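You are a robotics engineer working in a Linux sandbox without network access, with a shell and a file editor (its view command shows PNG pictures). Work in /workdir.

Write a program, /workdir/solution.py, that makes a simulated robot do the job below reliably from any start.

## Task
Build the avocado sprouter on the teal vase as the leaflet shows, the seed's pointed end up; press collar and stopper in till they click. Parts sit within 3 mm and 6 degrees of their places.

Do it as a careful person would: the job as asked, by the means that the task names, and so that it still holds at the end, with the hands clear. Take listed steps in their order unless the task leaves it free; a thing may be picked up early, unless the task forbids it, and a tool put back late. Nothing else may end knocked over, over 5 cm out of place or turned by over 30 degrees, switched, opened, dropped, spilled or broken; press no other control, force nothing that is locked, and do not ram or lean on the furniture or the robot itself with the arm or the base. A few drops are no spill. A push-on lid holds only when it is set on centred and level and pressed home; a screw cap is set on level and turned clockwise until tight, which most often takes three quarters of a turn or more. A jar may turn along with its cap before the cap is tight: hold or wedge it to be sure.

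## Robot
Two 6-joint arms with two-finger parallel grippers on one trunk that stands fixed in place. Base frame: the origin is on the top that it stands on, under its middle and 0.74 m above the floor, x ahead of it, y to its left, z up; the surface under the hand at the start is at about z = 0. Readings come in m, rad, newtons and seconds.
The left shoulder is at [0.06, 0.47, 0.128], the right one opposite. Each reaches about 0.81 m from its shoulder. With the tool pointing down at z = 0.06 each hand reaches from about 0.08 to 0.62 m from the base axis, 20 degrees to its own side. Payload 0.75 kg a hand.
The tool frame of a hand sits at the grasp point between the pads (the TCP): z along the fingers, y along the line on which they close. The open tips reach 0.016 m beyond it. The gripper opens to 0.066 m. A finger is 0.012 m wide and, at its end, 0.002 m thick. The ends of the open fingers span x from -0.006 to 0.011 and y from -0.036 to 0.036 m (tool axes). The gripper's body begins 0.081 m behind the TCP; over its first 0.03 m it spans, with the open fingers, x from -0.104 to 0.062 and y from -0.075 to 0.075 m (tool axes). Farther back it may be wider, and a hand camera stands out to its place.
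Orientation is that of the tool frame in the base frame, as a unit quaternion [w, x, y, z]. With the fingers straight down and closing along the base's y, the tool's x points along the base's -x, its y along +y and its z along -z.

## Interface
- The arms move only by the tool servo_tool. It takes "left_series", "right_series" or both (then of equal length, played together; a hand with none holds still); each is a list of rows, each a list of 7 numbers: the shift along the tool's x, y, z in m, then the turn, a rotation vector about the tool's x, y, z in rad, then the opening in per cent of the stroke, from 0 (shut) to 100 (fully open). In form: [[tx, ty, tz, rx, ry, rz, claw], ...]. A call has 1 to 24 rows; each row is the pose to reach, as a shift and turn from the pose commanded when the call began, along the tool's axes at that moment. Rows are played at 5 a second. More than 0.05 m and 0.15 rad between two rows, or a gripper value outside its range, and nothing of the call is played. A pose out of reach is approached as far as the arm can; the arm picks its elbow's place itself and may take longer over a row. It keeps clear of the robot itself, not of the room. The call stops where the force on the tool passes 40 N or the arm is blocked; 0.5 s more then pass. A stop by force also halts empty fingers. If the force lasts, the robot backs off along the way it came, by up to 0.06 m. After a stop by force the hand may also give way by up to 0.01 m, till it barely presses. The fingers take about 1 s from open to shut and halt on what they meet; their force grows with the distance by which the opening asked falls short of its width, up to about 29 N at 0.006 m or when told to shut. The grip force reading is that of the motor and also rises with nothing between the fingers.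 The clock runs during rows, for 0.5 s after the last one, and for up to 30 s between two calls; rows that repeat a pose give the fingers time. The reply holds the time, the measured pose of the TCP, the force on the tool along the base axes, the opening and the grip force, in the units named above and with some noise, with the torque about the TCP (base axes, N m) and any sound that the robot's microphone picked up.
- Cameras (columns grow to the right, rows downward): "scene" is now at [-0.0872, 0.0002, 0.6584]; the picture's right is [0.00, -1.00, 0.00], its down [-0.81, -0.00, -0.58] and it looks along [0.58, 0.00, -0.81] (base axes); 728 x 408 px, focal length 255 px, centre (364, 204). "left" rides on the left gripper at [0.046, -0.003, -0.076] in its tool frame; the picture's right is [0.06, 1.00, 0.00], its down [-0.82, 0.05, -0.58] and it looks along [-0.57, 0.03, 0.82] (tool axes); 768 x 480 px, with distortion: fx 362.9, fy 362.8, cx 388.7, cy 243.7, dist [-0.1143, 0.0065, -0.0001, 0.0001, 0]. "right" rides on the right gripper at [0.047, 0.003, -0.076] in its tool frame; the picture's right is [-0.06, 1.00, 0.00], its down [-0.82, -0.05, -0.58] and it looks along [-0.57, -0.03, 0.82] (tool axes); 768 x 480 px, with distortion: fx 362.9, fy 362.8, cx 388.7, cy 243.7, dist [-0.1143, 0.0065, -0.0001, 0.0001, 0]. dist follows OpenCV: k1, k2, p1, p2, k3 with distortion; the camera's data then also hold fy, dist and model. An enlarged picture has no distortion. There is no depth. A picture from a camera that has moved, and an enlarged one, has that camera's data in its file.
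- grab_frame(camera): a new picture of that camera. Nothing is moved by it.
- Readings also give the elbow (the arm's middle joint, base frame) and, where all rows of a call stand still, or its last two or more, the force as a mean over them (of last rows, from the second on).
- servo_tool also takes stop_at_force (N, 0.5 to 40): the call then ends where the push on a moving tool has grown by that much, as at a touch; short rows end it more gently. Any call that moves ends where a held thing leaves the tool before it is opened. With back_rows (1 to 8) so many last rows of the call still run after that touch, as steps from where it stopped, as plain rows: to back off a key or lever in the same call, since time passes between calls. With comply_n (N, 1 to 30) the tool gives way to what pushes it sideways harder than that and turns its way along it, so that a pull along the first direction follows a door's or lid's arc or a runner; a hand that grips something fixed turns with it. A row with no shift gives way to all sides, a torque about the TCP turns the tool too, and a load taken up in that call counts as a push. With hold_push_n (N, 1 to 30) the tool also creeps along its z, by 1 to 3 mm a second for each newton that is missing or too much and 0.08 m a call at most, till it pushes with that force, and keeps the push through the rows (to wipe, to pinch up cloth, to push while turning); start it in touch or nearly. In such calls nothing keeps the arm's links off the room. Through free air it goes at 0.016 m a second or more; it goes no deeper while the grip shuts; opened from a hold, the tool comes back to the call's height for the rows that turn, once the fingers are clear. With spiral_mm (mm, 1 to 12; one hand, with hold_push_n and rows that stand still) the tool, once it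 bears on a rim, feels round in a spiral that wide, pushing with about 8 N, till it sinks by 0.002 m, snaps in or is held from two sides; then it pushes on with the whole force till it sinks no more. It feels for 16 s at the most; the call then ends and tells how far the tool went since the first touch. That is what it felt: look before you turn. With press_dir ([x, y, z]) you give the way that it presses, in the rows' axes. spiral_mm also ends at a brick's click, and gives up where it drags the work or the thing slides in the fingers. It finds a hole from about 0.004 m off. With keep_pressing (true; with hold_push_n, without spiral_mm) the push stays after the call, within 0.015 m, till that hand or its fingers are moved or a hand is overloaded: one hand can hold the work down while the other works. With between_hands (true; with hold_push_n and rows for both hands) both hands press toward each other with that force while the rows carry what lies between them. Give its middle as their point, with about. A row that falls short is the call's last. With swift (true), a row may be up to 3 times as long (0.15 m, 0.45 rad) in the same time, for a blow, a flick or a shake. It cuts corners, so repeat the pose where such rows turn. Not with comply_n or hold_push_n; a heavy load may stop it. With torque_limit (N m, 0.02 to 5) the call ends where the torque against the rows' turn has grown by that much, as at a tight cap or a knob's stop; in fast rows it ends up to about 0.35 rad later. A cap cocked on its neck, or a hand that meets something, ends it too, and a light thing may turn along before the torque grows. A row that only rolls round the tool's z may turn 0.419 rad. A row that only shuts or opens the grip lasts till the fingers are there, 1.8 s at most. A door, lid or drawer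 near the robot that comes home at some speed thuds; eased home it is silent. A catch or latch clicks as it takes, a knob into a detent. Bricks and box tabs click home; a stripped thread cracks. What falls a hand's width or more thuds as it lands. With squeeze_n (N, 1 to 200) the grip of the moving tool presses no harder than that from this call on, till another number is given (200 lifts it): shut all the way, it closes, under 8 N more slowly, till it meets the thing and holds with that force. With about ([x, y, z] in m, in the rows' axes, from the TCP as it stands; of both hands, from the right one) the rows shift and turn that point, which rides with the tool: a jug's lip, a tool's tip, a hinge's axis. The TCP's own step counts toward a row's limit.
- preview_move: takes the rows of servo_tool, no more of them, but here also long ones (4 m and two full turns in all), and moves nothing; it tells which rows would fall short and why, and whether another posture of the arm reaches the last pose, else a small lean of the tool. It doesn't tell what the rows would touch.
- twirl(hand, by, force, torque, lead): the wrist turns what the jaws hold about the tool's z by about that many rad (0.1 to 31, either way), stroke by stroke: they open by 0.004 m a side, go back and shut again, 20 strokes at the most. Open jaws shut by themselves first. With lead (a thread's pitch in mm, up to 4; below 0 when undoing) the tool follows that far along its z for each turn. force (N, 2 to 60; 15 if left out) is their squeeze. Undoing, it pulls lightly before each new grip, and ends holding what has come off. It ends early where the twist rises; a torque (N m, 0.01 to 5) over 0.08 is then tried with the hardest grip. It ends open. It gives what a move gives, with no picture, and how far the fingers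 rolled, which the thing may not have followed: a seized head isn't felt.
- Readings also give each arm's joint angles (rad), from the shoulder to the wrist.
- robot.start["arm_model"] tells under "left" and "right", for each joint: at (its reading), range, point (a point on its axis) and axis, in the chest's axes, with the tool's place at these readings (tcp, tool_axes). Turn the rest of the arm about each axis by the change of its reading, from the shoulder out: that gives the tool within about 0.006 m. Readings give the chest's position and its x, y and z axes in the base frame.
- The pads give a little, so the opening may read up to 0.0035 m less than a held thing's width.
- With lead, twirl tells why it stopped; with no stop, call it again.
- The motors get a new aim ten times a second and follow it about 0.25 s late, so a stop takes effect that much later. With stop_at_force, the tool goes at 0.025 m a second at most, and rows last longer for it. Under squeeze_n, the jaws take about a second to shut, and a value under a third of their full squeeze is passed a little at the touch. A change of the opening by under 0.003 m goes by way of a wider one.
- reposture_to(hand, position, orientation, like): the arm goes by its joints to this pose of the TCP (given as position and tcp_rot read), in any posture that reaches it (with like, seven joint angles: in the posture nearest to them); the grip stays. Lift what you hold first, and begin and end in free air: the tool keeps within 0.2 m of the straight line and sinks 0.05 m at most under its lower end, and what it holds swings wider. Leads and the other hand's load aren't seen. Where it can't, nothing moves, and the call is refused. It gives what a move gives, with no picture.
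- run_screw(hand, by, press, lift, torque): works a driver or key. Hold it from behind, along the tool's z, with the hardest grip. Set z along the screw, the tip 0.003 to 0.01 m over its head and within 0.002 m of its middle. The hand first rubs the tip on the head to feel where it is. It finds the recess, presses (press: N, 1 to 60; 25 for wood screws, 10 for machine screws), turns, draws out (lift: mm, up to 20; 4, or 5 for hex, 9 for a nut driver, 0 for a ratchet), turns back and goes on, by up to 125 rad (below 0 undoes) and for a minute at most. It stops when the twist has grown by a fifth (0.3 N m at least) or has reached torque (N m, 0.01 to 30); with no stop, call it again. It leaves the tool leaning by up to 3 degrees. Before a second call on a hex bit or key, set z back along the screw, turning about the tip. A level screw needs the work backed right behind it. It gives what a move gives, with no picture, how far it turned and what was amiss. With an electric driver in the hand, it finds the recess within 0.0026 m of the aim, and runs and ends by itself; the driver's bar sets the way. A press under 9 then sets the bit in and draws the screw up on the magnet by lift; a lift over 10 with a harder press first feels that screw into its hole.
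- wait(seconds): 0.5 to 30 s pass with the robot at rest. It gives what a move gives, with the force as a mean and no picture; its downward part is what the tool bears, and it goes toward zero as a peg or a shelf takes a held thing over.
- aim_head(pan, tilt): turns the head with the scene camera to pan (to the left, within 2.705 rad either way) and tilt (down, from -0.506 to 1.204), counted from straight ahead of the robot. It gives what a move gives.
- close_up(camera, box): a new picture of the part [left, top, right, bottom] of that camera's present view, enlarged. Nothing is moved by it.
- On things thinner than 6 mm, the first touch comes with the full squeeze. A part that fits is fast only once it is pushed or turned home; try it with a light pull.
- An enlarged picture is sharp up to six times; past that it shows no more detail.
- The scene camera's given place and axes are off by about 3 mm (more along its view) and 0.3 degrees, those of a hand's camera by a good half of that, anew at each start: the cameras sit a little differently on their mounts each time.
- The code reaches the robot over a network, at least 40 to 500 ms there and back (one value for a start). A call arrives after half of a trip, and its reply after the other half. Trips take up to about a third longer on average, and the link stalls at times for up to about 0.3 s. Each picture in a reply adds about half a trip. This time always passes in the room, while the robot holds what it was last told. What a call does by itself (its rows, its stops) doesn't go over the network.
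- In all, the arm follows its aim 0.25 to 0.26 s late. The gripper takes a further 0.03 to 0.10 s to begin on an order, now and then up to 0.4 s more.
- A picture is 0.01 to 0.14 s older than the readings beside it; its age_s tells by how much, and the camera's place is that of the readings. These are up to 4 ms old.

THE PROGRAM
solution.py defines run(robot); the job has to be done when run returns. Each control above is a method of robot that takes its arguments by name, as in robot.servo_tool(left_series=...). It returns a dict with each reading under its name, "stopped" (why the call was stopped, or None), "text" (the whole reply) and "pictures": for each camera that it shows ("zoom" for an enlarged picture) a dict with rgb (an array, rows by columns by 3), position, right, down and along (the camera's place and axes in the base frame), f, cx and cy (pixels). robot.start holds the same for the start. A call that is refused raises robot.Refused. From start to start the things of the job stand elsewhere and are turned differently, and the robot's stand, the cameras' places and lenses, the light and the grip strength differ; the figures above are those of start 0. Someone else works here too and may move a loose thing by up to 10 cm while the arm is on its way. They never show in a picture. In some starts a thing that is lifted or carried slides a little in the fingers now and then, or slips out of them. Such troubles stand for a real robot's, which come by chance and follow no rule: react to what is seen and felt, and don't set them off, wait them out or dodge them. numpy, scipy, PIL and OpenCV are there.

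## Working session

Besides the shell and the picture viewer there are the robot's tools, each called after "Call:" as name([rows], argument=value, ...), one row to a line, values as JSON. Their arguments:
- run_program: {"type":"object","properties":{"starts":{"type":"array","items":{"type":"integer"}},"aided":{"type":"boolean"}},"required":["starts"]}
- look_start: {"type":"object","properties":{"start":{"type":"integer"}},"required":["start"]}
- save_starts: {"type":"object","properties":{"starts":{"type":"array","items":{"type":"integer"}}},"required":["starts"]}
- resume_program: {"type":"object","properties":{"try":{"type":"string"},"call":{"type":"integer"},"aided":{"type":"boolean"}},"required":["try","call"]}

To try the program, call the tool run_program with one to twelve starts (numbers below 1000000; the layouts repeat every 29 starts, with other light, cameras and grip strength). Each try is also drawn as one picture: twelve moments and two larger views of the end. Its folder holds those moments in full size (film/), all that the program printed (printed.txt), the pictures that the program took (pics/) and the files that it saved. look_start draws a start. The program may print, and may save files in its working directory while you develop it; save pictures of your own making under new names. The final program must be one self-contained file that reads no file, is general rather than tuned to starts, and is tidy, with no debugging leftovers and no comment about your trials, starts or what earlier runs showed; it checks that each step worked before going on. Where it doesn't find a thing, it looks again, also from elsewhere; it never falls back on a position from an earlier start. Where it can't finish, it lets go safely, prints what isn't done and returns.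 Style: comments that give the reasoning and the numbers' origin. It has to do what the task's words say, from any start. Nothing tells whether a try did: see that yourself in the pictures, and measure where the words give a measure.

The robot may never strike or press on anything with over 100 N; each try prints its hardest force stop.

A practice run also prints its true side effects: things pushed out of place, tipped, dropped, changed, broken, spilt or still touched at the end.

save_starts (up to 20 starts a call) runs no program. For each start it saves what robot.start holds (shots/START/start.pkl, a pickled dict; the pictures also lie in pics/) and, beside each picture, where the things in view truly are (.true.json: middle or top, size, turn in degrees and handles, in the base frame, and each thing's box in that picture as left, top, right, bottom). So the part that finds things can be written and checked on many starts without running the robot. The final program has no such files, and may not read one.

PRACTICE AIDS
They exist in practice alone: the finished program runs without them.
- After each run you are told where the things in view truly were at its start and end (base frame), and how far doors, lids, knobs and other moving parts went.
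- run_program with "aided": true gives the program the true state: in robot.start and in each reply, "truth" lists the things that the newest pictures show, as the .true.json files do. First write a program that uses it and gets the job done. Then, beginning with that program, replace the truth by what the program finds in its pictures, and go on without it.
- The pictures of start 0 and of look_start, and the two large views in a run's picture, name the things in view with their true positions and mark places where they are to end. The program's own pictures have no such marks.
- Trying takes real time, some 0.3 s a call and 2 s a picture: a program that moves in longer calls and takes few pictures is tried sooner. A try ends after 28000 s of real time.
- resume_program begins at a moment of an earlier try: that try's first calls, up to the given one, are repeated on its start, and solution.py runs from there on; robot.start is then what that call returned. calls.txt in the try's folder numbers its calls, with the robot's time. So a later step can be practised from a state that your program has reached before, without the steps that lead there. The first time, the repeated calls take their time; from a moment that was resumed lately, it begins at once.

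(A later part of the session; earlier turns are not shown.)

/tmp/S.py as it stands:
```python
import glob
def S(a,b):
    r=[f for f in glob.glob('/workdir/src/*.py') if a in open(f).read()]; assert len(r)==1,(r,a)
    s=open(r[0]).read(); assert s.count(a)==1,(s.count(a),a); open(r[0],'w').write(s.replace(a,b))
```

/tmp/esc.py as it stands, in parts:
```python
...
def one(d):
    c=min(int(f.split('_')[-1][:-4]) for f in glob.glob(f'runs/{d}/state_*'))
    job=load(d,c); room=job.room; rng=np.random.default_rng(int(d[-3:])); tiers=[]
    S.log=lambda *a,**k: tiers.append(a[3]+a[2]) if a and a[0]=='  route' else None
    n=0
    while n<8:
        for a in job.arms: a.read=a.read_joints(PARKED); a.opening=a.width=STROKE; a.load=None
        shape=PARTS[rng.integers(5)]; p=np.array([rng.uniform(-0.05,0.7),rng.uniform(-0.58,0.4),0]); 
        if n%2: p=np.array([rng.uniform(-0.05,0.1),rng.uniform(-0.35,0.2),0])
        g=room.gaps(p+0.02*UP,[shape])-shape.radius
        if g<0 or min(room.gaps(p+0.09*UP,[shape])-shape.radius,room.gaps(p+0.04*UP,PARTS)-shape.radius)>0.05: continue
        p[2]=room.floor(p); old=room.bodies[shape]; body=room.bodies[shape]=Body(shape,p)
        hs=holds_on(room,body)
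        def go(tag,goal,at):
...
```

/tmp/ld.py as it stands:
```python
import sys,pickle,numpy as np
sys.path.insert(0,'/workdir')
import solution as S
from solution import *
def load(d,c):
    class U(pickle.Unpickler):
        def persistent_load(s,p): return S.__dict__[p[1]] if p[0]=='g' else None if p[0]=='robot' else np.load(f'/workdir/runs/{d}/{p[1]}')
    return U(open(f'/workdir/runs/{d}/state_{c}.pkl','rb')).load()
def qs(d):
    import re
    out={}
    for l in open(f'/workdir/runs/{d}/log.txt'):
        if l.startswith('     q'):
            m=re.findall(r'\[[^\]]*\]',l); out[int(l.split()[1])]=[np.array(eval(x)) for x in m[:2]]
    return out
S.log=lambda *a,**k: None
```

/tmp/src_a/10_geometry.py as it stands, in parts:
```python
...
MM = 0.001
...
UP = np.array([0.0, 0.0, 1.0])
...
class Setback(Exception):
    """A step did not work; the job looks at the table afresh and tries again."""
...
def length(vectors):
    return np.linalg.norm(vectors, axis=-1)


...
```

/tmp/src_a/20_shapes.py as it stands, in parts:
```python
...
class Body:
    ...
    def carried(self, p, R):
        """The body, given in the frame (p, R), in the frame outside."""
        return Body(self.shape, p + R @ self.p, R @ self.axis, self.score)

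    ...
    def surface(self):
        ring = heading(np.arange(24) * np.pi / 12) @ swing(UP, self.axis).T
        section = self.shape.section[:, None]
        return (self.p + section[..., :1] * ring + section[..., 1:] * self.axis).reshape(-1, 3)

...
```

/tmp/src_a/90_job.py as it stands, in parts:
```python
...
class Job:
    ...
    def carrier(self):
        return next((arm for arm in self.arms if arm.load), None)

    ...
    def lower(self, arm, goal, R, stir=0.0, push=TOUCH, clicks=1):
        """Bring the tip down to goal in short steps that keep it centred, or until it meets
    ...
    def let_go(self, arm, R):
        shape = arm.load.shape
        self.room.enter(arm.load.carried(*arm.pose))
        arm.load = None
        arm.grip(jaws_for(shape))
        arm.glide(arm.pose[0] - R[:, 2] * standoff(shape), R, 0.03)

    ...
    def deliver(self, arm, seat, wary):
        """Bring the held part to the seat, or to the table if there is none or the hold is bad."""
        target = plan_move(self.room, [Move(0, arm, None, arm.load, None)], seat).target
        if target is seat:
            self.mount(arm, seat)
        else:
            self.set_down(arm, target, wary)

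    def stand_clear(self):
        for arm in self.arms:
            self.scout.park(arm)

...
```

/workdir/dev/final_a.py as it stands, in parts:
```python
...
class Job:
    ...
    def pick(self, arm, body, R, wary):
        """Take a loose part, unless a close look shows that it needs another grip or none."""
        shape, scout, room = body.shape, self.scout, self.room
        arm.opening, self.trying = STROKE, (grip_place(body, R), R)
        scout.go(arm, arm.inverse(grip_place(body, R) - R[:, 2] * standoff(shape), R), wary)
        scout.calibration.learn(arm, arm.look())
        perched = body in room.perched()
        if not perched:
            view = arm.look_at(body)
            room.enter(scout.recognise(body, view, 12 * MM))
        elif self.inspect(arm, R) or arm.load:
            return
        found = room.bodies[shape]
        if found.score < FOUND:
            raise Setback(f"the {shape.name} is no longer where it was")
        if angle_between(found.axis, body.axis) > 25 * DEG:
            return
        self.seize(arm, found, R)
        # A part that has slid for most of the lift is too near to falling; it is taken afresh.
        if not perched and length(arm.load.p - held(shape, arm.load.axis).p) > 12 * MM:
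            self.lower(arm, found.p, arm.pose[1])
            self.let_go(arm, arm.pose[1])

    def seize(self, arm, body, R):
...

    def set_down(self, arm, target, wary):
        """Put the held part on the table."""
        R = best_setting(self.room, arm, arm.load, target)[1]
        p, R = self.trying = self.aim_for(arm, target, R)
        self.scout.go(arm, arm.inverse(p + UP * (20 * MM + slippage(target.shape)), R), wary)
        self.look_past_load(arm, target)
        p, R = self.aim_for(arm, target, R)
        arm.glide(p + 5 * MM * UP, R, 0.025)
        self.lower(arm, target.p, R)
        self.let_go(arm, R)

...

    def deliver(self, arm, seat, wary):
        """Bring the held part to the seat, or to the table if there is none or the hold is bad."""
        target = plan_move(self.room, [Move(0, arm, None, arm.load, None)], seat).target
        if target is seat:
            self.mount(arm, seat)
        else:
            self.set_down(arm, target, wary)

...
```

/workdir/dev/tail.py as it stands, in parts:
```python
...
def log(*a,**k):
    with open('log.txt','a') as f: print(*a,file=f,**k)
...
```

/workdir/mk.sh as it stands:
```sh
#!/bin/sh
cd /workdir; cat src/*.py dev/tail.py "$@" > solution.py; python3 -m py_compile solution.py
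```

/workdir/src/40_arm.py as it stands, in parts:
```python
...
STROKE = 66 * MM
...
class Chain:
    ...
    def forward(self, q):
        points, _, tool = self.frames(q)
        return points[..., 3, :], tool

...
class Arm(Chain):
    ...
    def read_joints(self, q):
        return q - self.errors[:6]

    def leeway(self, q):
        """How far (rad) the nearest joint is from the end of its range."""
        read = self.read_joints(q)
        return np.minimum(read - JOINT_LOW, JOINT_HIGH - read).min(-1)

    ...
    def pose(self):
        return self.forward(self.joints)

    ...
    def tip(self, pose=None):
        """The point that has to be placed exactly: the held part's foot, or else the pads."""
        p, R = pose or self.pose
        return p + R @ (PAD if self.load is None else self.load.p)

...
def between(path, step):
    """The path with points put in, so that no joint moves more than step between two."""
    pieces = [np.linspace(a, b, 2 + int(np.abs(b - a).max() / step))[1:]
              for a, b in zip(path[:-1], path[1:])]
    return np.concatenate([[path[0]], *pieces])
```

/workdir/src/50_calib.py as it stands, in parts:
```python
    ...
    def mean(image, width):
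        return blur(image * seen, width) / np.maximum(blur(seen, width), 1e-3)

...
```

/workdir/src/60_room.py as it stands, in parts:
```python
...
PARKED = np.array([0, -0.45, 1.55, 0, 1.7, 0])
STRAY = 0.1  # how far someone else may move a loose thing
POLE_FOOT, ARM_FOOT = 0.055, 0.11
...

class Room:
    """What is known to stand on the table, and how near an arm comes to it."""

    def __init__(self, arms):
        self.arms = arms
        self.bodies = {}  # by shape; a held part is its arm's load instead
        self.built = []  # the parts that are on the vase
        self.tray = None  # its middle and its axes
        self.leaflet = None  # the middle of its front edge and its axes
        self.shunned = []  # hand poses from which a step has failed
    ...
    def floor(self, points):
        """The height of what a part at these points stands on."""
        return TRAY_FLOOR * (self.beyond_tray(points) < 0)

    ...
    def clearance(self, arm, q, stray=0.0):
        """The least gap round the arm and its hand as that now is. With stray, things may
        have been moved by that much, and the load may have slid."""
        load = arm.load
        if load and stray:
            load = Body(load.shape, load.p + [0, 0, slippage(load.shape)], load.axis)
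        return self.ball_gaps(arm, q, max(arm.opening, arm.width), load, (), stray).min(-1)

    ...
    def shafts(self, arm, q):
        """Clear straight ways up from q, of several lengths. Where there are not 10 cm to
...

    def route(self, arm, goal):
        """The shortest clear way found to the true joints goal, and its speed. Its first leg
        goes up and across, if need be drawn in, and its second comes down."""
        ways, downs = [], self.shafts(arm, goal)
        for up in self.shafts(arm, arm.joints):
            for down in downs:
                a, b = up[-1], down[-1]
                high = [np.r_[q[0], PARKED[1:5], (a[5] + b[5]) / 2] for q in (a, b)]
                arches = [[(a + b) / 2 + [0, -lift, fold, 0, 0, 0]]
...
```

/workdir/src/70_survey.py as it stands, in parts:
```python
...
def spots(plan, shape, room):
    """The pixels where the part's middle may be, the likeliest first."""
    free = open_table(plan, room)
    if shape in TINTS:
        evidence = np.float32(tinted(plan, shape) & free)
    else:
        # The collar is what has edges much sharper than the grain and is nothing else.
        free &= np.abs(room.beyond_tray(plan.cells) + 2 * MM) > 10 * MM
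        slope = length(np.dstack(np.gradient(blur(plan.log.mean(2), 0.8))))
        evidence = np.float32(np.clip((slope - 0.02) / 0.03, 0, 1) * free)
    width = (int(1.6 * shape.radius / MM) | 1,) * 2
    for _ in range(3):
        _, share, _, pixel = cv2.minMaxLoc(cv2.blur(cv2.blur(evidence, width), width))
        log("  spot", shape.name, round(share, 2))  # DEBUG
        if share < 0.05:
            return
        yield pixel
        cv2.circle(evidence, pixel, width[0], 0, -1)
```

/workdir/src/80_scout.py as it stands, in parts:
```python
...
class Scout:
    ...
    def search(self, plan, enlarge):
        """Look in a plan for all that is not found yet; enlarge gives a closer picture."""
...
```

```bash
cd /workdir; python3 - <<'E'
exec(open('/tmp/S.py').read())
s=open('src/60_room.py').read()
i=s.index('    def route(self, arm, goal):')
s=s[:i]+'''    def passable(self, arm, postures, stray, margin):
        """Whether the way through these postures keeps the margin. Where the gap is less at
        an end, it has to widen from there, to the full margin within 8 cm."""
        for step in (0.3, 0.03):  # most ways already fail the coarse look
            path = between(postures, step)
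            gaps = self.clearance(arm, path, stray)
            run = np.r_[0, np.cumsum(length(np.diff(arm.forward(path)[0], axis=0)))] / 0.08
            ramps = np.minimum(gaps[0] + margin * run, gaps[-1] + margin * (run[-1] - run))
            if (gaps < np.clip(ramps - MM, 0 if stray else -np.inf, margin)).any():
                return False
        return True

    def route(self, arm, goal):
        """The shortest clear way found to the true joints goal, and its speed. Its first leg
        goes up and across, and its second comes down."""
        chance = np.random.default_rng(len(self.shunned))
        ways = [(up, np.array([up[-1], *vias, down[-1]]), down[::-1])
                for up, down in product(self.shafts(arm, arm.joints), self.shafts(arm, goal))
                for vias in crossings(up[-1], down[-1], chance) if arm.leeway(vias).min() > 0]

        def effort(way):
            """The way's length; a load is best carried low, from where a fall does least harm."""
            p = arm.forward(np.r_[way[0][:1], way[1], way[2][-1:]])[0]
            return length(np.diff(p, axis=0)) @ (1 + bool(arm.load) * 10 * (p[1:, 2] + p[:-1, 2]))

        ways.sort(key=effort)
        # Where it can, the arm passes over all places that a thing may have been moved to.
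        # At speed the soft joints cut corners by up to 2 cm, so a narrower way is gone slower.
        for stray, margin in ((STRAY, 25 * MM), (0, 25 * MM), (0, 12 * MM), (0, 6 * MM)):
            for up, across, down in ways:
                if self.passable(arm, across, stray, margin):
                    log("  route", arm.side, stray, margin, len(up), len(across), len(down))  # DEBUG
                    return np.r_[up, across], down, 6 * margin
        raise Setback(f"no clear way for the {arm.side} arm")
'''
open('src/60_room.py','w').write(s)
S('''class Room:
''','''def crossings(a, b, chance):
    """Postures by which an arm may cross from a to b: in an arch, or drawn in while it swings."""
    for lift, fold in ((0, 0), (0.1, 0), (0.25, 0), (0.25, 0.25), (0.5, 0.4)):
        yield np.array([(a + b) / 2 + [0, -lift, fold, 0, 0, 0]])
    for posture in (PARKED, TUCKED):
        ends = np.array([np.r_[q[0], posture[1:5], (a[5] + b[5]) / 2] for q in (a, b)])
        yield from (ends.mean(0, keepdims=True), ends[:1], ends[1:], ends)


class Room:
''')
S('''STRAY = 0.1 ''','''# Drawn in with the upper arm upright, which keeps the elbow off the wall at any turn of the waist.
TUCKED = np.array([0, -0.1, 1.7, 0, 1.6, 0])
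STRAY = 0.1 ''')
E
./mk.sh; cat > /tmp/tk.py <<'E'
exec(open('/tmp/ld.py').read())
job=load('068_start274',315); room=job.room; arm=job.arms[1]
for a in job.arms: a.read=a.read_joints(PARKED); a.opening=a.width=STROKE; a.load=None
for T in (PARKED,TUCKED,[0,-0.15,1.75,0,1.6,0],[0,-0.05,1.65,0,1.65,0]):
    print(np.round(arm.forward(np.array(T))[0]-arm.shoulder*[1,1,0],3),[int(min(room.clearance(arm,np.r_[w,T[1:5],r]) for r in(-1.5,0,1.5))/MM) for w in np.arange(0,2.4,0.3)])
E
python3 /tmp/tk.py;  time OMP_NUM_THREADS=1 timeout 550 python3 /tmp/esc.py
```

```text
[ 0.256 -0.     0.372] [15, 17, -11, -28, -34, -27, -32, -33]
[ 0.317 -0.     0.225] [15, 47, 46, 51, 61, 75, 10, 55]
[ 0.302 -0.     0.226] [15, 43, 38, 39, 46, 59, 25, 42]
[ 0.322 -0.     0.224] [15, 52, 55, 63, 75, 69, 0, 63]
Counter({0.125: 188, 0.012: 4})
real	2m32.002s
user	4m41.101s
sys	0m0.575s
```

```bash
cd /workdir; python3 - <<'E'
exec(open('/tmp/S.py').read())
S("np.array([0, -0.1, 1.7, 0, 1.6, 0])","np.array([0, -0.15, 1.75, 0, 1.6, 0])")
S("def crossings(a, b, chance):","def crossings(a, b):")
S("crossings(up[-1], down[-1], chance)","crossings(up[-1], down[-1])")
S("        chance = np.random.default_rng(len(self.shunned))\n","")
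E
./mk.sh; sed -i 's/int(d\[-3:\]))/int(d[-3:])+1000)/; s/while n<8/while n<20/' /tmp/esc.py;  time OMP_NUM_THREADS=1 timeout 570 python3 /tmp/esc.py
```

```text
Counter({0.125: 469, 0.012: 6, 0.025: 3})
real	5m41.242s
user	10m17.480s
sys	0m0.856s
```

```bash
cd /workdir; python3 - <<'E'
exec(open('/tmp/S.py').read())
S('''        for _ in range(3):
            with suppress(Setback):
                if (arm := self.carrier()) and arm.holding:
                    self.deliver(arm, None, False)
                self.stand_clear()
''','''        for put_down in (self.deliver, self.deliver, self.put_back):
            with suppress(Setback):
                if (arm := self.carrier()) and arm.holding:
                    put_down(arm)
                self.stand_clear()
''')
S("    def deliver(self, arm, seat, wary):","    def deliver(self, arm, seat=None, wary=False):")
S('''            self.lower(arm, found.p, arm.pose[1])
            self.let_go(arm, arm.pose[1])
''','''            self.put_back(arm)
''')
S('''    def set_down(self, arm, target, wary):
''','''    def put_back(self, arm):
        """Set the held part straight down, if it is just over the table."""
        R = arm.pose[1]
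        drop = arm.load.carried(*arm.pose).surface()[:, 2].min() - self.room.floor(arm.tip())
        if drop < 50 * MM:
            self.lower(arm, arm.tip() - drop * UP, R)
            self.let_go(arm, R)

    def set_down(self, arm, target, wary):
''')
E
./mk.sh
```

```text
(no output)
```

Call:
run_program(starts=[274,303,277,278,279,280,281,282,283,284,285,286])

```text
start 274: the program ran to its end; ended at 828 s after 432 calls; force stops 0; side effects: none; picture: runs/069_start274/film.png
truly, at the start (base frame, m): sprouting vase middle [0.165, 0.163, 0.056], turned -160.0 degrees; seed cradle middle [0.331, 0.018, 0.01], turned -96.0 degrees; avocado seed middle [0.329, -0.231, 0.022], turned 5.0 degrees; glass dome middle [0.075, -0.257, 0.042], turned -131.0 degrees; cork collar middle [0.22, -0.21, 0.016], turned 101.0 degrees; vent stopper middle [-0.023, -0.08, 0.012], turned -138.0 degrees; sprouter leaflet middle [0.498, 0.064, 0.133], turned -86.0 degrees; sprouter parts tray middle [0.222, -0.17, 0.007], turned -90.0 degrees
truly, at the end (base frame, m): sprouting vase middle [0.165, 0.163, 0.056], turned -160.0 degrees; seed cradle middle [0.165, 0.163, 0.126], turned -112.0 degrees; avocado seed middle [0.165, 0.163, 0.145], turned 80.0 degrees; glass dome middle [0.165, 0.163, 0.167], turned -116.0 degrees; cork collar middle [0.165, 0.163, 0.115], turned 103.0 degrees; vent stopper middle [0.165, 0.163, 0.211], turned -3.0 degrees
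[54] collar right 2.06 pitch 10 [0.22 0.02 0.  ]
[87] collar left 0.64 pitch 9 [0.164 0.161 0.104]
[96] Setback: the collar is no longer where it was
[111] collar left 0.66 pitch 10 [0.163 0.161 0.104]
[143] press
[152]    heard snap stopped None
[156] cradle left 0.73 pitch 18 [0.166 0.163 0.117]
[195] seed right 2.12 pitch 10 [0.14 0.02 0.  ]
[226] seed left 0.63 pitch 9 [0.166 0.164 0.122]
[261]   peck failed seed [ 1.6  0.  -0.3]
[284] dome right 1.89 pitch -5 [0.14 0.02 0.  ]
[317] dome left 0.34 pitch 9 [0.166 0.164 0.124]
[359] stopper right 3.56 pitch -27 [ 0.1  -0.04  0.  ]
[394] stopper left 0.7 pitch 10 [0.165 0.164 0.199]
[426]    heard snap stopped None
The sprouter is built.

start 303: the program ran to its end; ended at 853 s after 403 calls; force stops 0; side effects: none; picture: runs/069_start303/film.png
truly, at the start (base frame, m): sprouting vase middle [0.165, 0.163, 0.056], turned -160.0 degrees; seed cradle middle [0.331, 0.018, 0.01], turned -96.0 degrees; avocado seed middle [0.329, -0.231, 0.022], turned 5.0 degrees; glass dome middle [0.075, -0.257, 0.042], turned -131.0 degrees; cork collar middle [0.22, -0.21, 0.016], turned 101.0 degrees; vent stopper middle [-0.023, -0.08, 0.012], turned -138.0 degrees; sprouter leaflet middle [0.498, 0.064, 0.133], turned -86.0 degrees; sprouter parts tray middle [0.222, -0.17, 0.007], turned -90.0 degrees
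truly, at the end (base frame, m): sprouting vase middle [0.165, 0.163, 0.056], turned -160.0 degrees; seed cradle middle [0.165, 0.163, 0.126], turned -111.0 degrees; avocado seed middle [0.165, 0.163, 0.145], turned 125.0 degrees; glass dome middle [0.166, 0.163, 0.167], turned -146.0 degrees; cork collar middle [0.165, 0.163, 0.115], turned 116.0 degrees; vent stopper middle [0.166, 0.163, 0.211], turned 27.0 degrees
[55] collar right 2.06 pitch 10 [0.22 0.02 0.  ]
[89] collar left 0.63 pitch 10 [0.164 0.161 0.104]
[127] press
[136]    heard snap stopped None
[139] cradle left 0.73 pitch 17 [0.167 0.162 0.118]
[179] seed right 2.05 pitch 10 [0.12 0.   0.  ]
[211] seed left 0.63 pitch 10 [0.167 0.163 0.122]
[252] dome right 1.86 pitch -5 [0.12 0.   0.  ]
[290] dome left 0.34 pitch 10 [0.167 0.163 0.125]
[329] stopper right 3.51 pitch -27 [0.12 0.   0.  ]
[364] stopper left 0.71 pitch 10 [0.167 0.163 0.199]
[397]    heard snap stopped None
The sprouter is built.

start 277: the program ran to its end; ended at 669 s after 341 calls; force stops 0; side effects: none; picture: runs/069_start277/film.png
truly, at the start (base frame, m): sprouting vase middle [0.166, 0.046, 0.056], turned -44.0 degrees; seed cradle middle [0.261, -0.251, 0.015], turned 45.0 degrees; avocado seed middle [0.358, -0.26, 0.022], turned -91.0 degrees; glass dome middle [0.173, -0.381, 0.042], turned 75.0 degrees; cork collar middle [0.073, -0.167, 0.011], turned -3.0 degrees; vent stopper middle [0.037, -0.234, 0.012], turned -9.0 degrees; sprouter parts tray middle [0.222, -0.22, 0.007], turned -90.0 degrees; sprouter leaflet middle [0.501, -0.075, 0.133], turned -94.0 degrees
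truly, at the end (base frame, m): sprouting vase middle [0.166, 0.046, 0.056], turned -44.0 degrees; seed cradle middle [0.165, 0.046, 0.126], turned 74.0 degrees; avocado seed middle [0.165, 0.046, 0.145], turned -14.0 degrees; glass dome middle [0.164, 0.045, 0.167], turned 45.0 degrees; cork collar middle [0.166, 0.046, 0.115], turned -18.0 degrees; vent stopper middle [0.164, 0.045, 0.211], turned 36.0 degrees
[54] collar right 0.78 pitch 10 [0.158 0.046 0.104]
[91] press
[101]    heard snap stopped None
[105] cradle right 0.84 pitch 10 [0.16  0.047 0.118]
[153] seed right 0.76 pitch 10 [0.16  0.046 0.122]
[159] Setback: the seed is no longer where it was
[171] seed right 0.78 pitch 10 [0.158 0.046 0.123]
[218] dome right 2.48 pitch -20 [ 0.26 -0.04  0.  ]
[251] dome left 0.4 pitch 17 [0.16  0.046 0.125]
[293] stopper right 1.18 pitch 17 [0.16  0.048 0.199]
[335]    heard snap stopped None
The sprouter is built.

start 278: the program ran to its end; ended at 748 s after 425 calls; force stops 0; side effects: none; picture: runs/069_start278/film.png
truly, at the start (base frame, m): sprouting vase middle [0.306, 0.083, 0.056], turned -33.0 degrees; seed cradle middle [0.098, -0.246, 0.01], turned 176.0 degrees; avocado seed middle [0.209, -0.135, 0.022], turned 94.0 degrees; glass dome middle [0.342, -0.251, 0.047], turned 78.0 degrees; cork collar middle [0.344, -0.09, 0.016], turned 124.0 degrees; vent stopper middle [0.264, -0.329, 0.012], turned 28.0 degrees; sprouter parts tray middle [0.322, -0.17, 0.007], turned -90.0 degrees; sprouter leaflet middle [0.587, -0.038, 0.133], turned -97.0 degrees
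truly, at the end (base frame, m): sprouting vase middle [0.377, 0.097, 0.056], turned -38.0 degrees; seed cradle middle [0.377, 0.097, 0.126], turned -170.0 degrees; avocado seed middle [0.378, 0.096, 0.145], turned 93.0 degrees; glass dome middle [0.376, 0.097, 0.167], turned 138.0 degrees; cork collar middle [0.377, 0.097, 0.115], turned 158.0 degrees; vent stopper middle [0.376, 0.097, 0.211], turned 89.0 degrees
[54] Setback: the vase is no longer where it was
[67] collar left 0.89 pitch 17 [0.367 0.098 0.104]
[106] press
[115]    heard snap stopped None
[119] cradle right 2.22 pitch 3 [0.16 0.   0.  ]
[149] cradle left 0.72 pitch 10 [0.37  0.098 0.118]
[188] seed left 1.04 pitch 19 [0.369 0.097 0.123]
[235]   peck failed seed [ 0.8 -1.7  0. ]
[259] dome right 1.71 pitch 10 [0.16 0.   0.  ]
[289] dome left 0.39 pitch 10 [0.37  0.098 0.125]
[329] stopper right 2.17 pitch 2 [ 0.14 -0.08  0.  ]
[360] stopper left 0.73 pitch 17 [0.368 0.098 0.2  ]
[400] press
[411]    heard snap stopped None
[413]    heard pop stopped None
[413] press
[421]    heard snap stopped None
The sprouter is built.

start 279: the program ran to its end; ended at 602 s after 344 calls; force stops 0; side effects: none; picture: runs/069_start279/film.png
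truly, at the start (base frame, m): sprouting vase middle [0.336, 0.157, 0.056], turned -152.0 degrees; seed cradle middle [0.446, -0.279, 0.01], turned -174.0 degrees; avocado seed middle [0.391, -0.007, 0.022], turned -116.0 degrees; glass dome middle [0.347, -0.257, 0.047], turned 6.0 degrees; cork collar middle [0.356, -0.118, 0.016], turned -90.0 degrees; vent stopper middle [0.153, -0.148, 0.012], turned -137.0 degrees; sprouter parts tray middle [0.322, -0.17, 0.007], turned -90.0 degrees; sprouter leaflet middle [0.582, 0.011, 0.133], turned -90.0 degrees
truly, at the end (base frame, m): sprouting vase middle [0.336, 0.157, 0.056], turned -152.0 degrees; seed cradle middle [0.336, 0.157, 0.126], turned -71.0 degrees; avocado seed middle [0.335, 0.155, 0.145], turned -100.0 degrees; glass dome middle [0.335, 0.156, 0.167], turned 66.0 degrees; cork collar middle [0.336, 0.157, 0.115], turned -69.0 degrees; vent stopper middle [0.335, 0.156, 0.211], turned -108.0 degrees
[54] collar left 1.05 pitch 25 [0.335 0.16  0.104]
[95] press
[104]    heard snap stopped None
[107] cradle right 2.05 pitch 10 [0.16 0.   0.  ]
[141] cradle left 0.7 pitch 9 [0.338 0.161 0.118]
[179] seed left 0.7 pitch 18 [0.337 0.161 0.123]
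[224] dome right 1.66 pitch 10 [0.16 0.   0.  ]
[258] dome left 0.36 pitch 10 [0.337 0.161 0.125]
[302] stopper left 0.85 pitch 25 [0.337 0.16  0.2  ]
[338]    heard snap stopped None
The sprouter is built.

start 280: the program ran to its end; ended at 718 s after 381 calls; force stops 0; side effects: none; picture: runs/069_start280/film.png
truly, at the start (base frame, m): sprouting vase middle [0.208, 0.058, 0.056], turned -178.0 degrees; seed cradle middle [0.3, -0.342, 0.01], turned -123.0 degrees; avocado seed middle [0.394, -0.308, 0.022], turned 164.0 degrees; glass dome middle [0.376, 0.127, 0.042], turned 157.0 degrees; cork collar middle [0.277, -0.099, 0.016], turned -167.0 degrees; vent stopper middle [0.159, -0.335, 0.012], turned -10.0 degrees; sprouter parts tray middle [0.272, -0.17, 0.007], turned -90.0 degrees; sprouter leaflet middle [0.533, -0.086, 0.133], turned -91.0 degrees
truly, at the end (base frame, m): sprouting vase middle [0.2, 0.133, 0.056], turned -174.0 degrees; seed cradle middle [0.2, 0.133, 0.126], turned -107.0 degrees; avocado seed middle [0.201, 0.134, 0.145], turned -126.0 degrees; glass dome middle [0.2, 0.134, 0.167], turned 127.0 degrees; cork collar middle [0.2, 0.133, 0.115], turned -165.0 degrees; vent stopper middle [0.2, 0.134, 0.211], turned 87.0 degrees
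[57] Setback: the vase is no longer where it was
[70] collar left 0.8 pitch 18 [0.199 0.132 0.104]
[108] press
[116]    heard snap stopped None
[119] cradle right 1.46 pitch 25 [0.203 0.131 0.119]
[176] seed right 1.39 pitch 25 [0.201 0.133 0.123]
[221] dome left 0.35 pitch 10 [0.201 0.133 0.125]
[262] stopper right 9.89 pitch -43 [0.208 0.    0.013]
[294] stopper left 4.33 pitch -42 [0.32 0.02 0.  ]
[334] stopper left 0.69 pitch 17 [0.202 0.133 0.2  ]
[370] press
[378]    heard snap stopped None
The sprouter is built.

start 281: the program ran to its end; ended at 446 s after 255 calls; force stops 0; side effects: none; picture: runs/069_start281/film.png
truly, at the start (base frame, m): sprouting vase middle [0.223, 0.042, 0.056], turned 128.0 degrees; seed cradle middle [0.316, -0.076, 0.015], turned -54.0 degrees; avocado seed middle [0.391, -0.001, 0.022], turned -70.0 degrees; glass dome middle [0.23, -0.348, 0.042], turned 82.0 degrees; cork collar middle [0.364, 0.079, 0.011], turned 73.0 degrees; vent stopper middle [0.477, -0.23, 0.012], turned 33.0 degrees; sprouter parts tray middle [0.322, -0.17, 0.007], turned -90.0 degrees; sprouter leaflet middle [0.58, 0.027, 0.133], turned -91.0 degrees
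truly, at the end (base frame, m): sprouting vase middle [0.223, 0.042, 0.056], turned 127.0 degrees; seed cradle middle [0.222, 0.041, 0.126], turned -69.0 degrees; avocado seed middle [0.223, 0.041, 0.145], turned -85.0 degrees; glass dome middle [0.222, 0.041, 0.167], turned 67.0 degrees; cork collar middle [0.223, 0.042, 0.115], turned 42.0 degrees; vent stopper middle [0.222, 0.041, 0.211], turned 78.0 degrees
[51] collar left 0.65 pitch 10 [0.22  0.041 0.104]
[80]    heard snap stopped None
[86] cradle right 0.87 pitch 17 [0.223 0.042 0.117]
[125] seed left 0.69 pitch 18 [0.222 0.04  0.123]
[169] dome right 0.91 pitch 17 [0.223 0.041 0.125]
[213] stopper right 0.89 pitch 17 [0.222 0.039 0.199]
[247]    heard snap stopped None
The sprouter is built.

start 282: the program ran to its end; ended at 567 s after 298 calls; force stops 0; side effects: none; picture: runs/069_start282/film.png
truly, at the start (base frame, m): sprouting vase middle [0.287, 0.048, 0.056], turned 90.0 degrees; seed cradle middle [0.16, -0.125, 0.01], turned -170.0 degrees; avocado seed middle [0.43, -0.056, 0.022], turned 112.0 degrees; glass dome middle [0.371, -0.197, 0.047], turned -109.0 degrees; cork collar middle [0.356, -0.118, 0.016], turned -90.0 degrees; vent stopper middle [0.238, -0.324, 0.012], turned -118.0 degrees; sprouter parts tray middle [0.322, -0.17, 0.007], turned -90.0 degrees; sprouter leaflet middle [0.609, 0.109, 0.133], turned -91.0 degrees
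truly, at the end (base frame, m): sprouting vase middle [0.287, 0.048, 0.056], turned 90.0 degrees; seed cradle middle [0.287, 0.047, 0.126], turned -154.0 degrees; avocado seed middle [0.287, 0.047, 0.145], turned 142.0 degrees; glass dome middle [0.287, 0.046, 0.167], turned -94.0 degrees; cork collar middle [0.287, 0.048, 0.115], turned -15.0 degrees; vent stopper middle [0.287, 0.046, 0.211], turned -179.0 degrees
[53] collar right 0.95 pitch 18 [0.286 0.051 0.104]
[90] press
[99]    heard snap stopped None
[103] cradle left 0.8 pitch 18 [0.289 0.051 0.118]
[146] seed right 0.87 pitch 25 [0.29  0.051 0.123]
[196] dome right 0.79 pitch 25 [0.289 0.051 0.125]
[237] stopper right 1.46 pitch 25 [0.289 0.05  0.199]
[281] press
[291]    heard snap, pop stopped None
[293]    heard snap stopped None
[294]    heard pop stopped None
[295]    heard snap stopped None
The sprouter is built.

start 283: the program ran to its end; ended at 495 s after 278 calls; force stops 0; side effects: none; picture: runs/069_start283/film.png
truly, at the start (base frame, m): sprouting vase middle [0.297, 0.068, 0.056], turned -42.0 degrees; seed cradle middle [0.449, 0.072, 0.01], turned 94.0 degrees; avocado seed middle [0.446, -0.189, 0.022], turned 123.0 degrees; glass dome middle [0.252, -0.319, 0.042], turned 172.0 degrees; cork collar middle [0.355, -0.084, 0.016], turned -117.0 degrees; vent stopper middle [0.355, -0.333, 0.012], turned -30.0 degrees; sprouter parts tray middle [0.322, -0.17, 0.007], turned -90.0 degrees; sprouter leaflet middle [0.609, -0.027, 0.133], turned -93.0 degrees
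truly, at the end (base frame, m): sprouting vase middle [0.297, 0.068, 0.056], turned -42.0 degrees; seed cradle middle [0.297, 0.068, 0.126], turned 78.0 degrees; avocado seed middle [0.297, 0.067, 0.145], turned 152.0 degrees; glass dome middle [0.297, 0.068, 0.167], turned 157.0 degrees; cork collar middle [0.297, 0.068, 0.115], turned -133.0 degrees; vent stopper middle [0.297, 0.068, 0.211], turned 60.0 degrees
[53] collar right 0.89 pitch 17 [0.294 0.066 0.104]
[89] press
[99]    heard snap stopped None
[104] cradle left 0.73 pitch 17 [0.297 0.067 0.118]
[142] seed right 1.06 pitch 18 [0.297 0.067 0.123]
[187] dome right 1.69 pitch 25 [0.297 0.068 0.125]
[232] stopper right 1.79 pitch 24 [0.296 0.067 0.199]
[271]    heard snap stopped None
The sprouter is built.

start 284: the program ran to its end; ended at 693 s after 319 calls; force stops 0; side effects: none; picture: runs/069_start284/film.png
truly, at the start (base frame, m): sprouting vase middle [0.289, 0.14, 0.056], turned 104.0 degrees; seed cradle middle [0.299, 0.039, 0.01], turned 77.0 degrees; avocado seed middle [0.348, -0.097, 0.027], turned -27.0 degrees; glass dome middle [0.375, -0.248, 0.047], turned -64.0 degrees; cork collar middle [0.24, -0.343, 0.011], turned -137.0 degrees; vent stopper middle [0.18, -0.121, 0.012], turned -94.0 degrees; sprouter parts tray middle [0.322, -0.17, 0.007], turned -90.0 degrees; sprouter leaflet middle [0.593, 0.105, 0.133], turned -97.0 degrees
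truly, at the end (base frame, m): sprouting vase middle [0.289, 0.14, 0.056], turned 104.0 degrees; seed cradle middle [0.288, 0.141, 0.126], turned 62.0 degrees; avocado seed middle [0.288, 0.14, 0.145], turned -27.0 degrees; glass dome middle [0.288, 0.141, 0.167], turned -4.0 degrees; cork collar middle [0.289, 0.14, 0.115], turned -76.0 degrees; vent stopper middle [0.288, 0.141, 0.211], turned -79.0 degrees
[53] collar right 2.15 pitch 3 [0.16 0.   0.  ]
[84] collar left 0.64 pitch 9 [0.286 0.141 0.104]
[114]    heard snap stopped None
[120] cradle left 0.86 pitch 2 [0.287 0.142 0.117]
[161] seed left 0.89 pitch 25 [0.287 0.141 0.123]
[207] dome right 1.63 pitch 10 [0.16 0.   0.  ]
[239] dome left 0.34 pitch 10 [0.288 0.141 0.125]
[275] stopper left 0.77 pitch 17 [0.286 0.143 0.199]
[313]    heard snap stopped None
The sprouter is built.

start 285: the program ran to its end; ended at 712 s after 355 calls; force stops 0; side effects: none; picture: runs/069_start285/film.png
truly, at the start (base frame, m): sprouting vase middle [0.315, 0.092, 0.056], turned -34.0 degrees; seed cradle middle [0.198, -0.188, 0.01], turned -163.0 degrees; avocado seed middle [0.147, -0.067, 0.022], turned -179.0 degrees; glass dome middle [0.345, -0.104, 0.047], turned -141.0 degrees; cork collar middle [0.319, -0.315, 0.013], turned -131.0 degrees; vent stopper middle [0.321, -0.194, 0.017], turned 112.0 degrees; sprouter parts tray middle [0.322, -0.17, 0.007], turned -90.0 degrees; sprouter leaflet middle [0.603, 0.024, 0.133], turned -94.0 degrees
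truly, at the end (base frame, m): sprouting vase middle [0.315, 0.092, 0.056], turned -34.0 degrees; seed cradle middle [0.314, 0.091, 0.126], turned -120.0 degrees; avocado seed middle [0.314, 0.091, 0.145], turned -164.0 degrees; glass dome middle [0.314, 0.092, 0.167], turned -148.0 degrees; cork collar middle [0.315, 0.092, 0.115], turned 15.0 degrees; vent stopper middle [0.314, 0.092, 0.211], turned -100.0 degrees
[54] collar right 1.42 pitch 20 [0.312 0.089 0.104]
[95] press
[104]    heard snap stopped None
[109] cradle right 1.38 pitch 25 [0.311 0.089 0.118]
[155] seed left 0.66 pitch 17 [0.311 0.089 0.123]
[201] dome left 0.62 pitch 25 [0.311 0.089 0.125]
[239] stopper right 2.07 pitch 2 [ 0.14 -0.08  0.  ]
[271] stopper left 0.7 pitch 17 [0.311 0.09  0.199]
[281] Setback: the stopper is no longer where it was
[292] stopper left 1.11 pitch 25 [0.312 0.089 0.199]
[333] press
[341]    heard snap, pop stopped None
[343]    heard snap stopped None
[344]    heard pop stopped None
[345] press
[352]    heard snap stopped None
The sprouter is built.

start 286: the program ran to its end; ended at 603 s after 344 calls; force stops 0; side effects: none; picture: runs/069_start286/film.png
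truly, at the start (base frame, m): sprouting vase middle [0.384, 0.105, 0.056], turned 68.0 degrees; seed cradle middle [0.273, -0.076, 0.015], turned 27.0 degrees; avocado seed middle [0.259, -0.341, 0.022], turned -39.0 degrees; glass dome middle [0.307, -0.214, 0.047], turned 27.0 degrees; cork collar middle [0.271, 0.01, 0.011], turned 18.0 degrees; vent stopper middle [0.155, -0.123, 0.012], turned -157.0 degrees; sprouter parts tray middle [0.322, -0.17, 0.007], turned -90.0 degrees; sprouter leaflet middle [0.608, 0.004, 0.133], turned -91.0 degrees
truly, at the end (base frame, m): sprouting vase middle [0.384, 0.105, 0.056], turned 68.0 degrees; seed cradle middle [0.384, 0.106, 0.126], turned 70.0 degrees; avocado seed middle [0.384, 0.104, 0.145], turned 37.0 degrees; glass dome middle [0.384, 0.106, 0.167], turned 79.0 degrees; cork collar middle [0.384, 0.105, 0.115], turned 33.0 degrees; vent stopper middle [0.384, 0.106, 0.211], turned -139.0 degrees
[53] collar left 0.67 pitch 10 [0.38  0.108 0.104]
[88] press
[98]    heard snap stopped None
[102] cradle left 1.19 pitch 18 [0.382 0.108 0.118]
[145] seed right 2.06 pitch 2 [0.16 0.   0.  ]
[174] seed left 0.65 pitch 10 [0.382 0.108 0.123]
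[222] dome right 1.7 pitch 10 [0.16 0.   0.  ]
[255] dome left 0.39 pitch 9 [0.382 0.108 0.125]
[299] stopper left 0.8 pitch 17 [0.381 0.108 0.199]
[338]    heard snap stopped None
The sprouter is built.
```

```bash
cd /workdir; for d in runs/0[56]*_start{251,222,193,280,164}; do [ -f $d/log.txt ] && echo $d && grep 'found stopper' $d/log.txt | head -3; done; cat > /tmp/so.py <<'E'
import glob,re,numpy as np
rows=[]
for f in sorted(glob.glob('runs/05[4-9]*/log.txt')+glob.glob('runs/06[0-4,7,9]*/log.txt')):
    L=[l for l in open(f) if not l.startswith('     q')]
    last=None; seat=None; chk=None
    for l in L:
        if l.startswith('  seat '): seat=l
        if l.startswith('  set ') and seat and 'cradle' in seat:
            m=np.fromstring(re.search(r'mine \[([^\]]*)\]',l).group(1),sep=' ')
            if 140<m[2]<150:
                v=np.fromstring(re.search(r'\[([^\]]*)\]',seat).group(1),sep=' '); o=np.fromstring(re.search(r'\[([^\]]*)\]',l).group(1),sep=' ')
                last=(round(float(np.hypot(*(m-v)[:2])),2),round(float(np.linalg.norm(o)),2))
        if l.startswith('  seed check'): chk=l.strip()
    if last: rows.append((*last,f[5:17],chk))
rows.sort()
print(len(rows),np.percentile([r[0] for r in rows],[50,75,90,97]))
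for r in rows[-8:]: print(r)
print([r for r in rows if '279' in r[2]])
E
python3 /tmp/so.py
```

```text
runs/064_start251
  found stopper [-0.02 -0.01 -1.  ] | mine [ 157.4 -339.7   11.4] 179.0
runs/063_start222
  found stopper [-0.01 -0.   -1.  ] | mine [ 160.6 -331.8   11.4] 179.6
  found stopper [1.   0.02 0.  ] | mine [121.7 -82.8  12.9] 89.8
  found stopper [-0.61  0.79 -0.11] | mine [159.1  -6.5  12.9] 96.1
runs/059_start193
  found stopper [-0.01 -0.   -1.  ] | mine [ 160.  -333.7   11.5] 179.4
  found stopper [-0.01 -0.   -1.  ] | mine [ 162.7 -334.7   11.5] 179.5
  found stopper [ 1.    0.03 -0.  ] | mine [121.1 -80.1  12.9] 90.0
runs/069_start280
  found stopper [-0.01 -0.   -1.  ] | mine [ 155.8 -337.3   11.4] 179.5
  found stopper [-0.   -0.01 -1.  ] | mine [ 162.1 -335.7   11.5] 179.6
94 [0.69   1.135  1.497  1.8147]
(1.53, 1.12, '063_start224', 'seed check [ 0.2  1.1 -0.5] [ 0.1 -0.5] 0.89')
(1.6, 1.1, '057_start183', None)
(1.61, 1.17, '059_start188', None)
(1.7, 1.32, '067_start271', 'seed check [-0.   1.8 -0.6] [-0.6 -1. ] 0.67')
(1.8, 0.81, '069_start285', 'seed check [-0.5 -0.  -0.9] [0.4 0.6] 0.85')
(1.87, 1.36, '060_start60/', 'seed check [-0.5 -1.   0.1] [0.4 0.5] 0.5')
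(1.9, 1.43, '069_start279', 'seed check [-0.4 -1.1 -0.7] [0.6 0.8] 0.55')
(1.9, 1.46, '063_start222', 'seed check [-1.3  1.1 -0.9] [0.6 0.6] 0.36')
[(1.9, 1.43, '069_start279', 'seed check [-0.4 -1.1 -0.7] [0.6 0.8] 0.55')]
```

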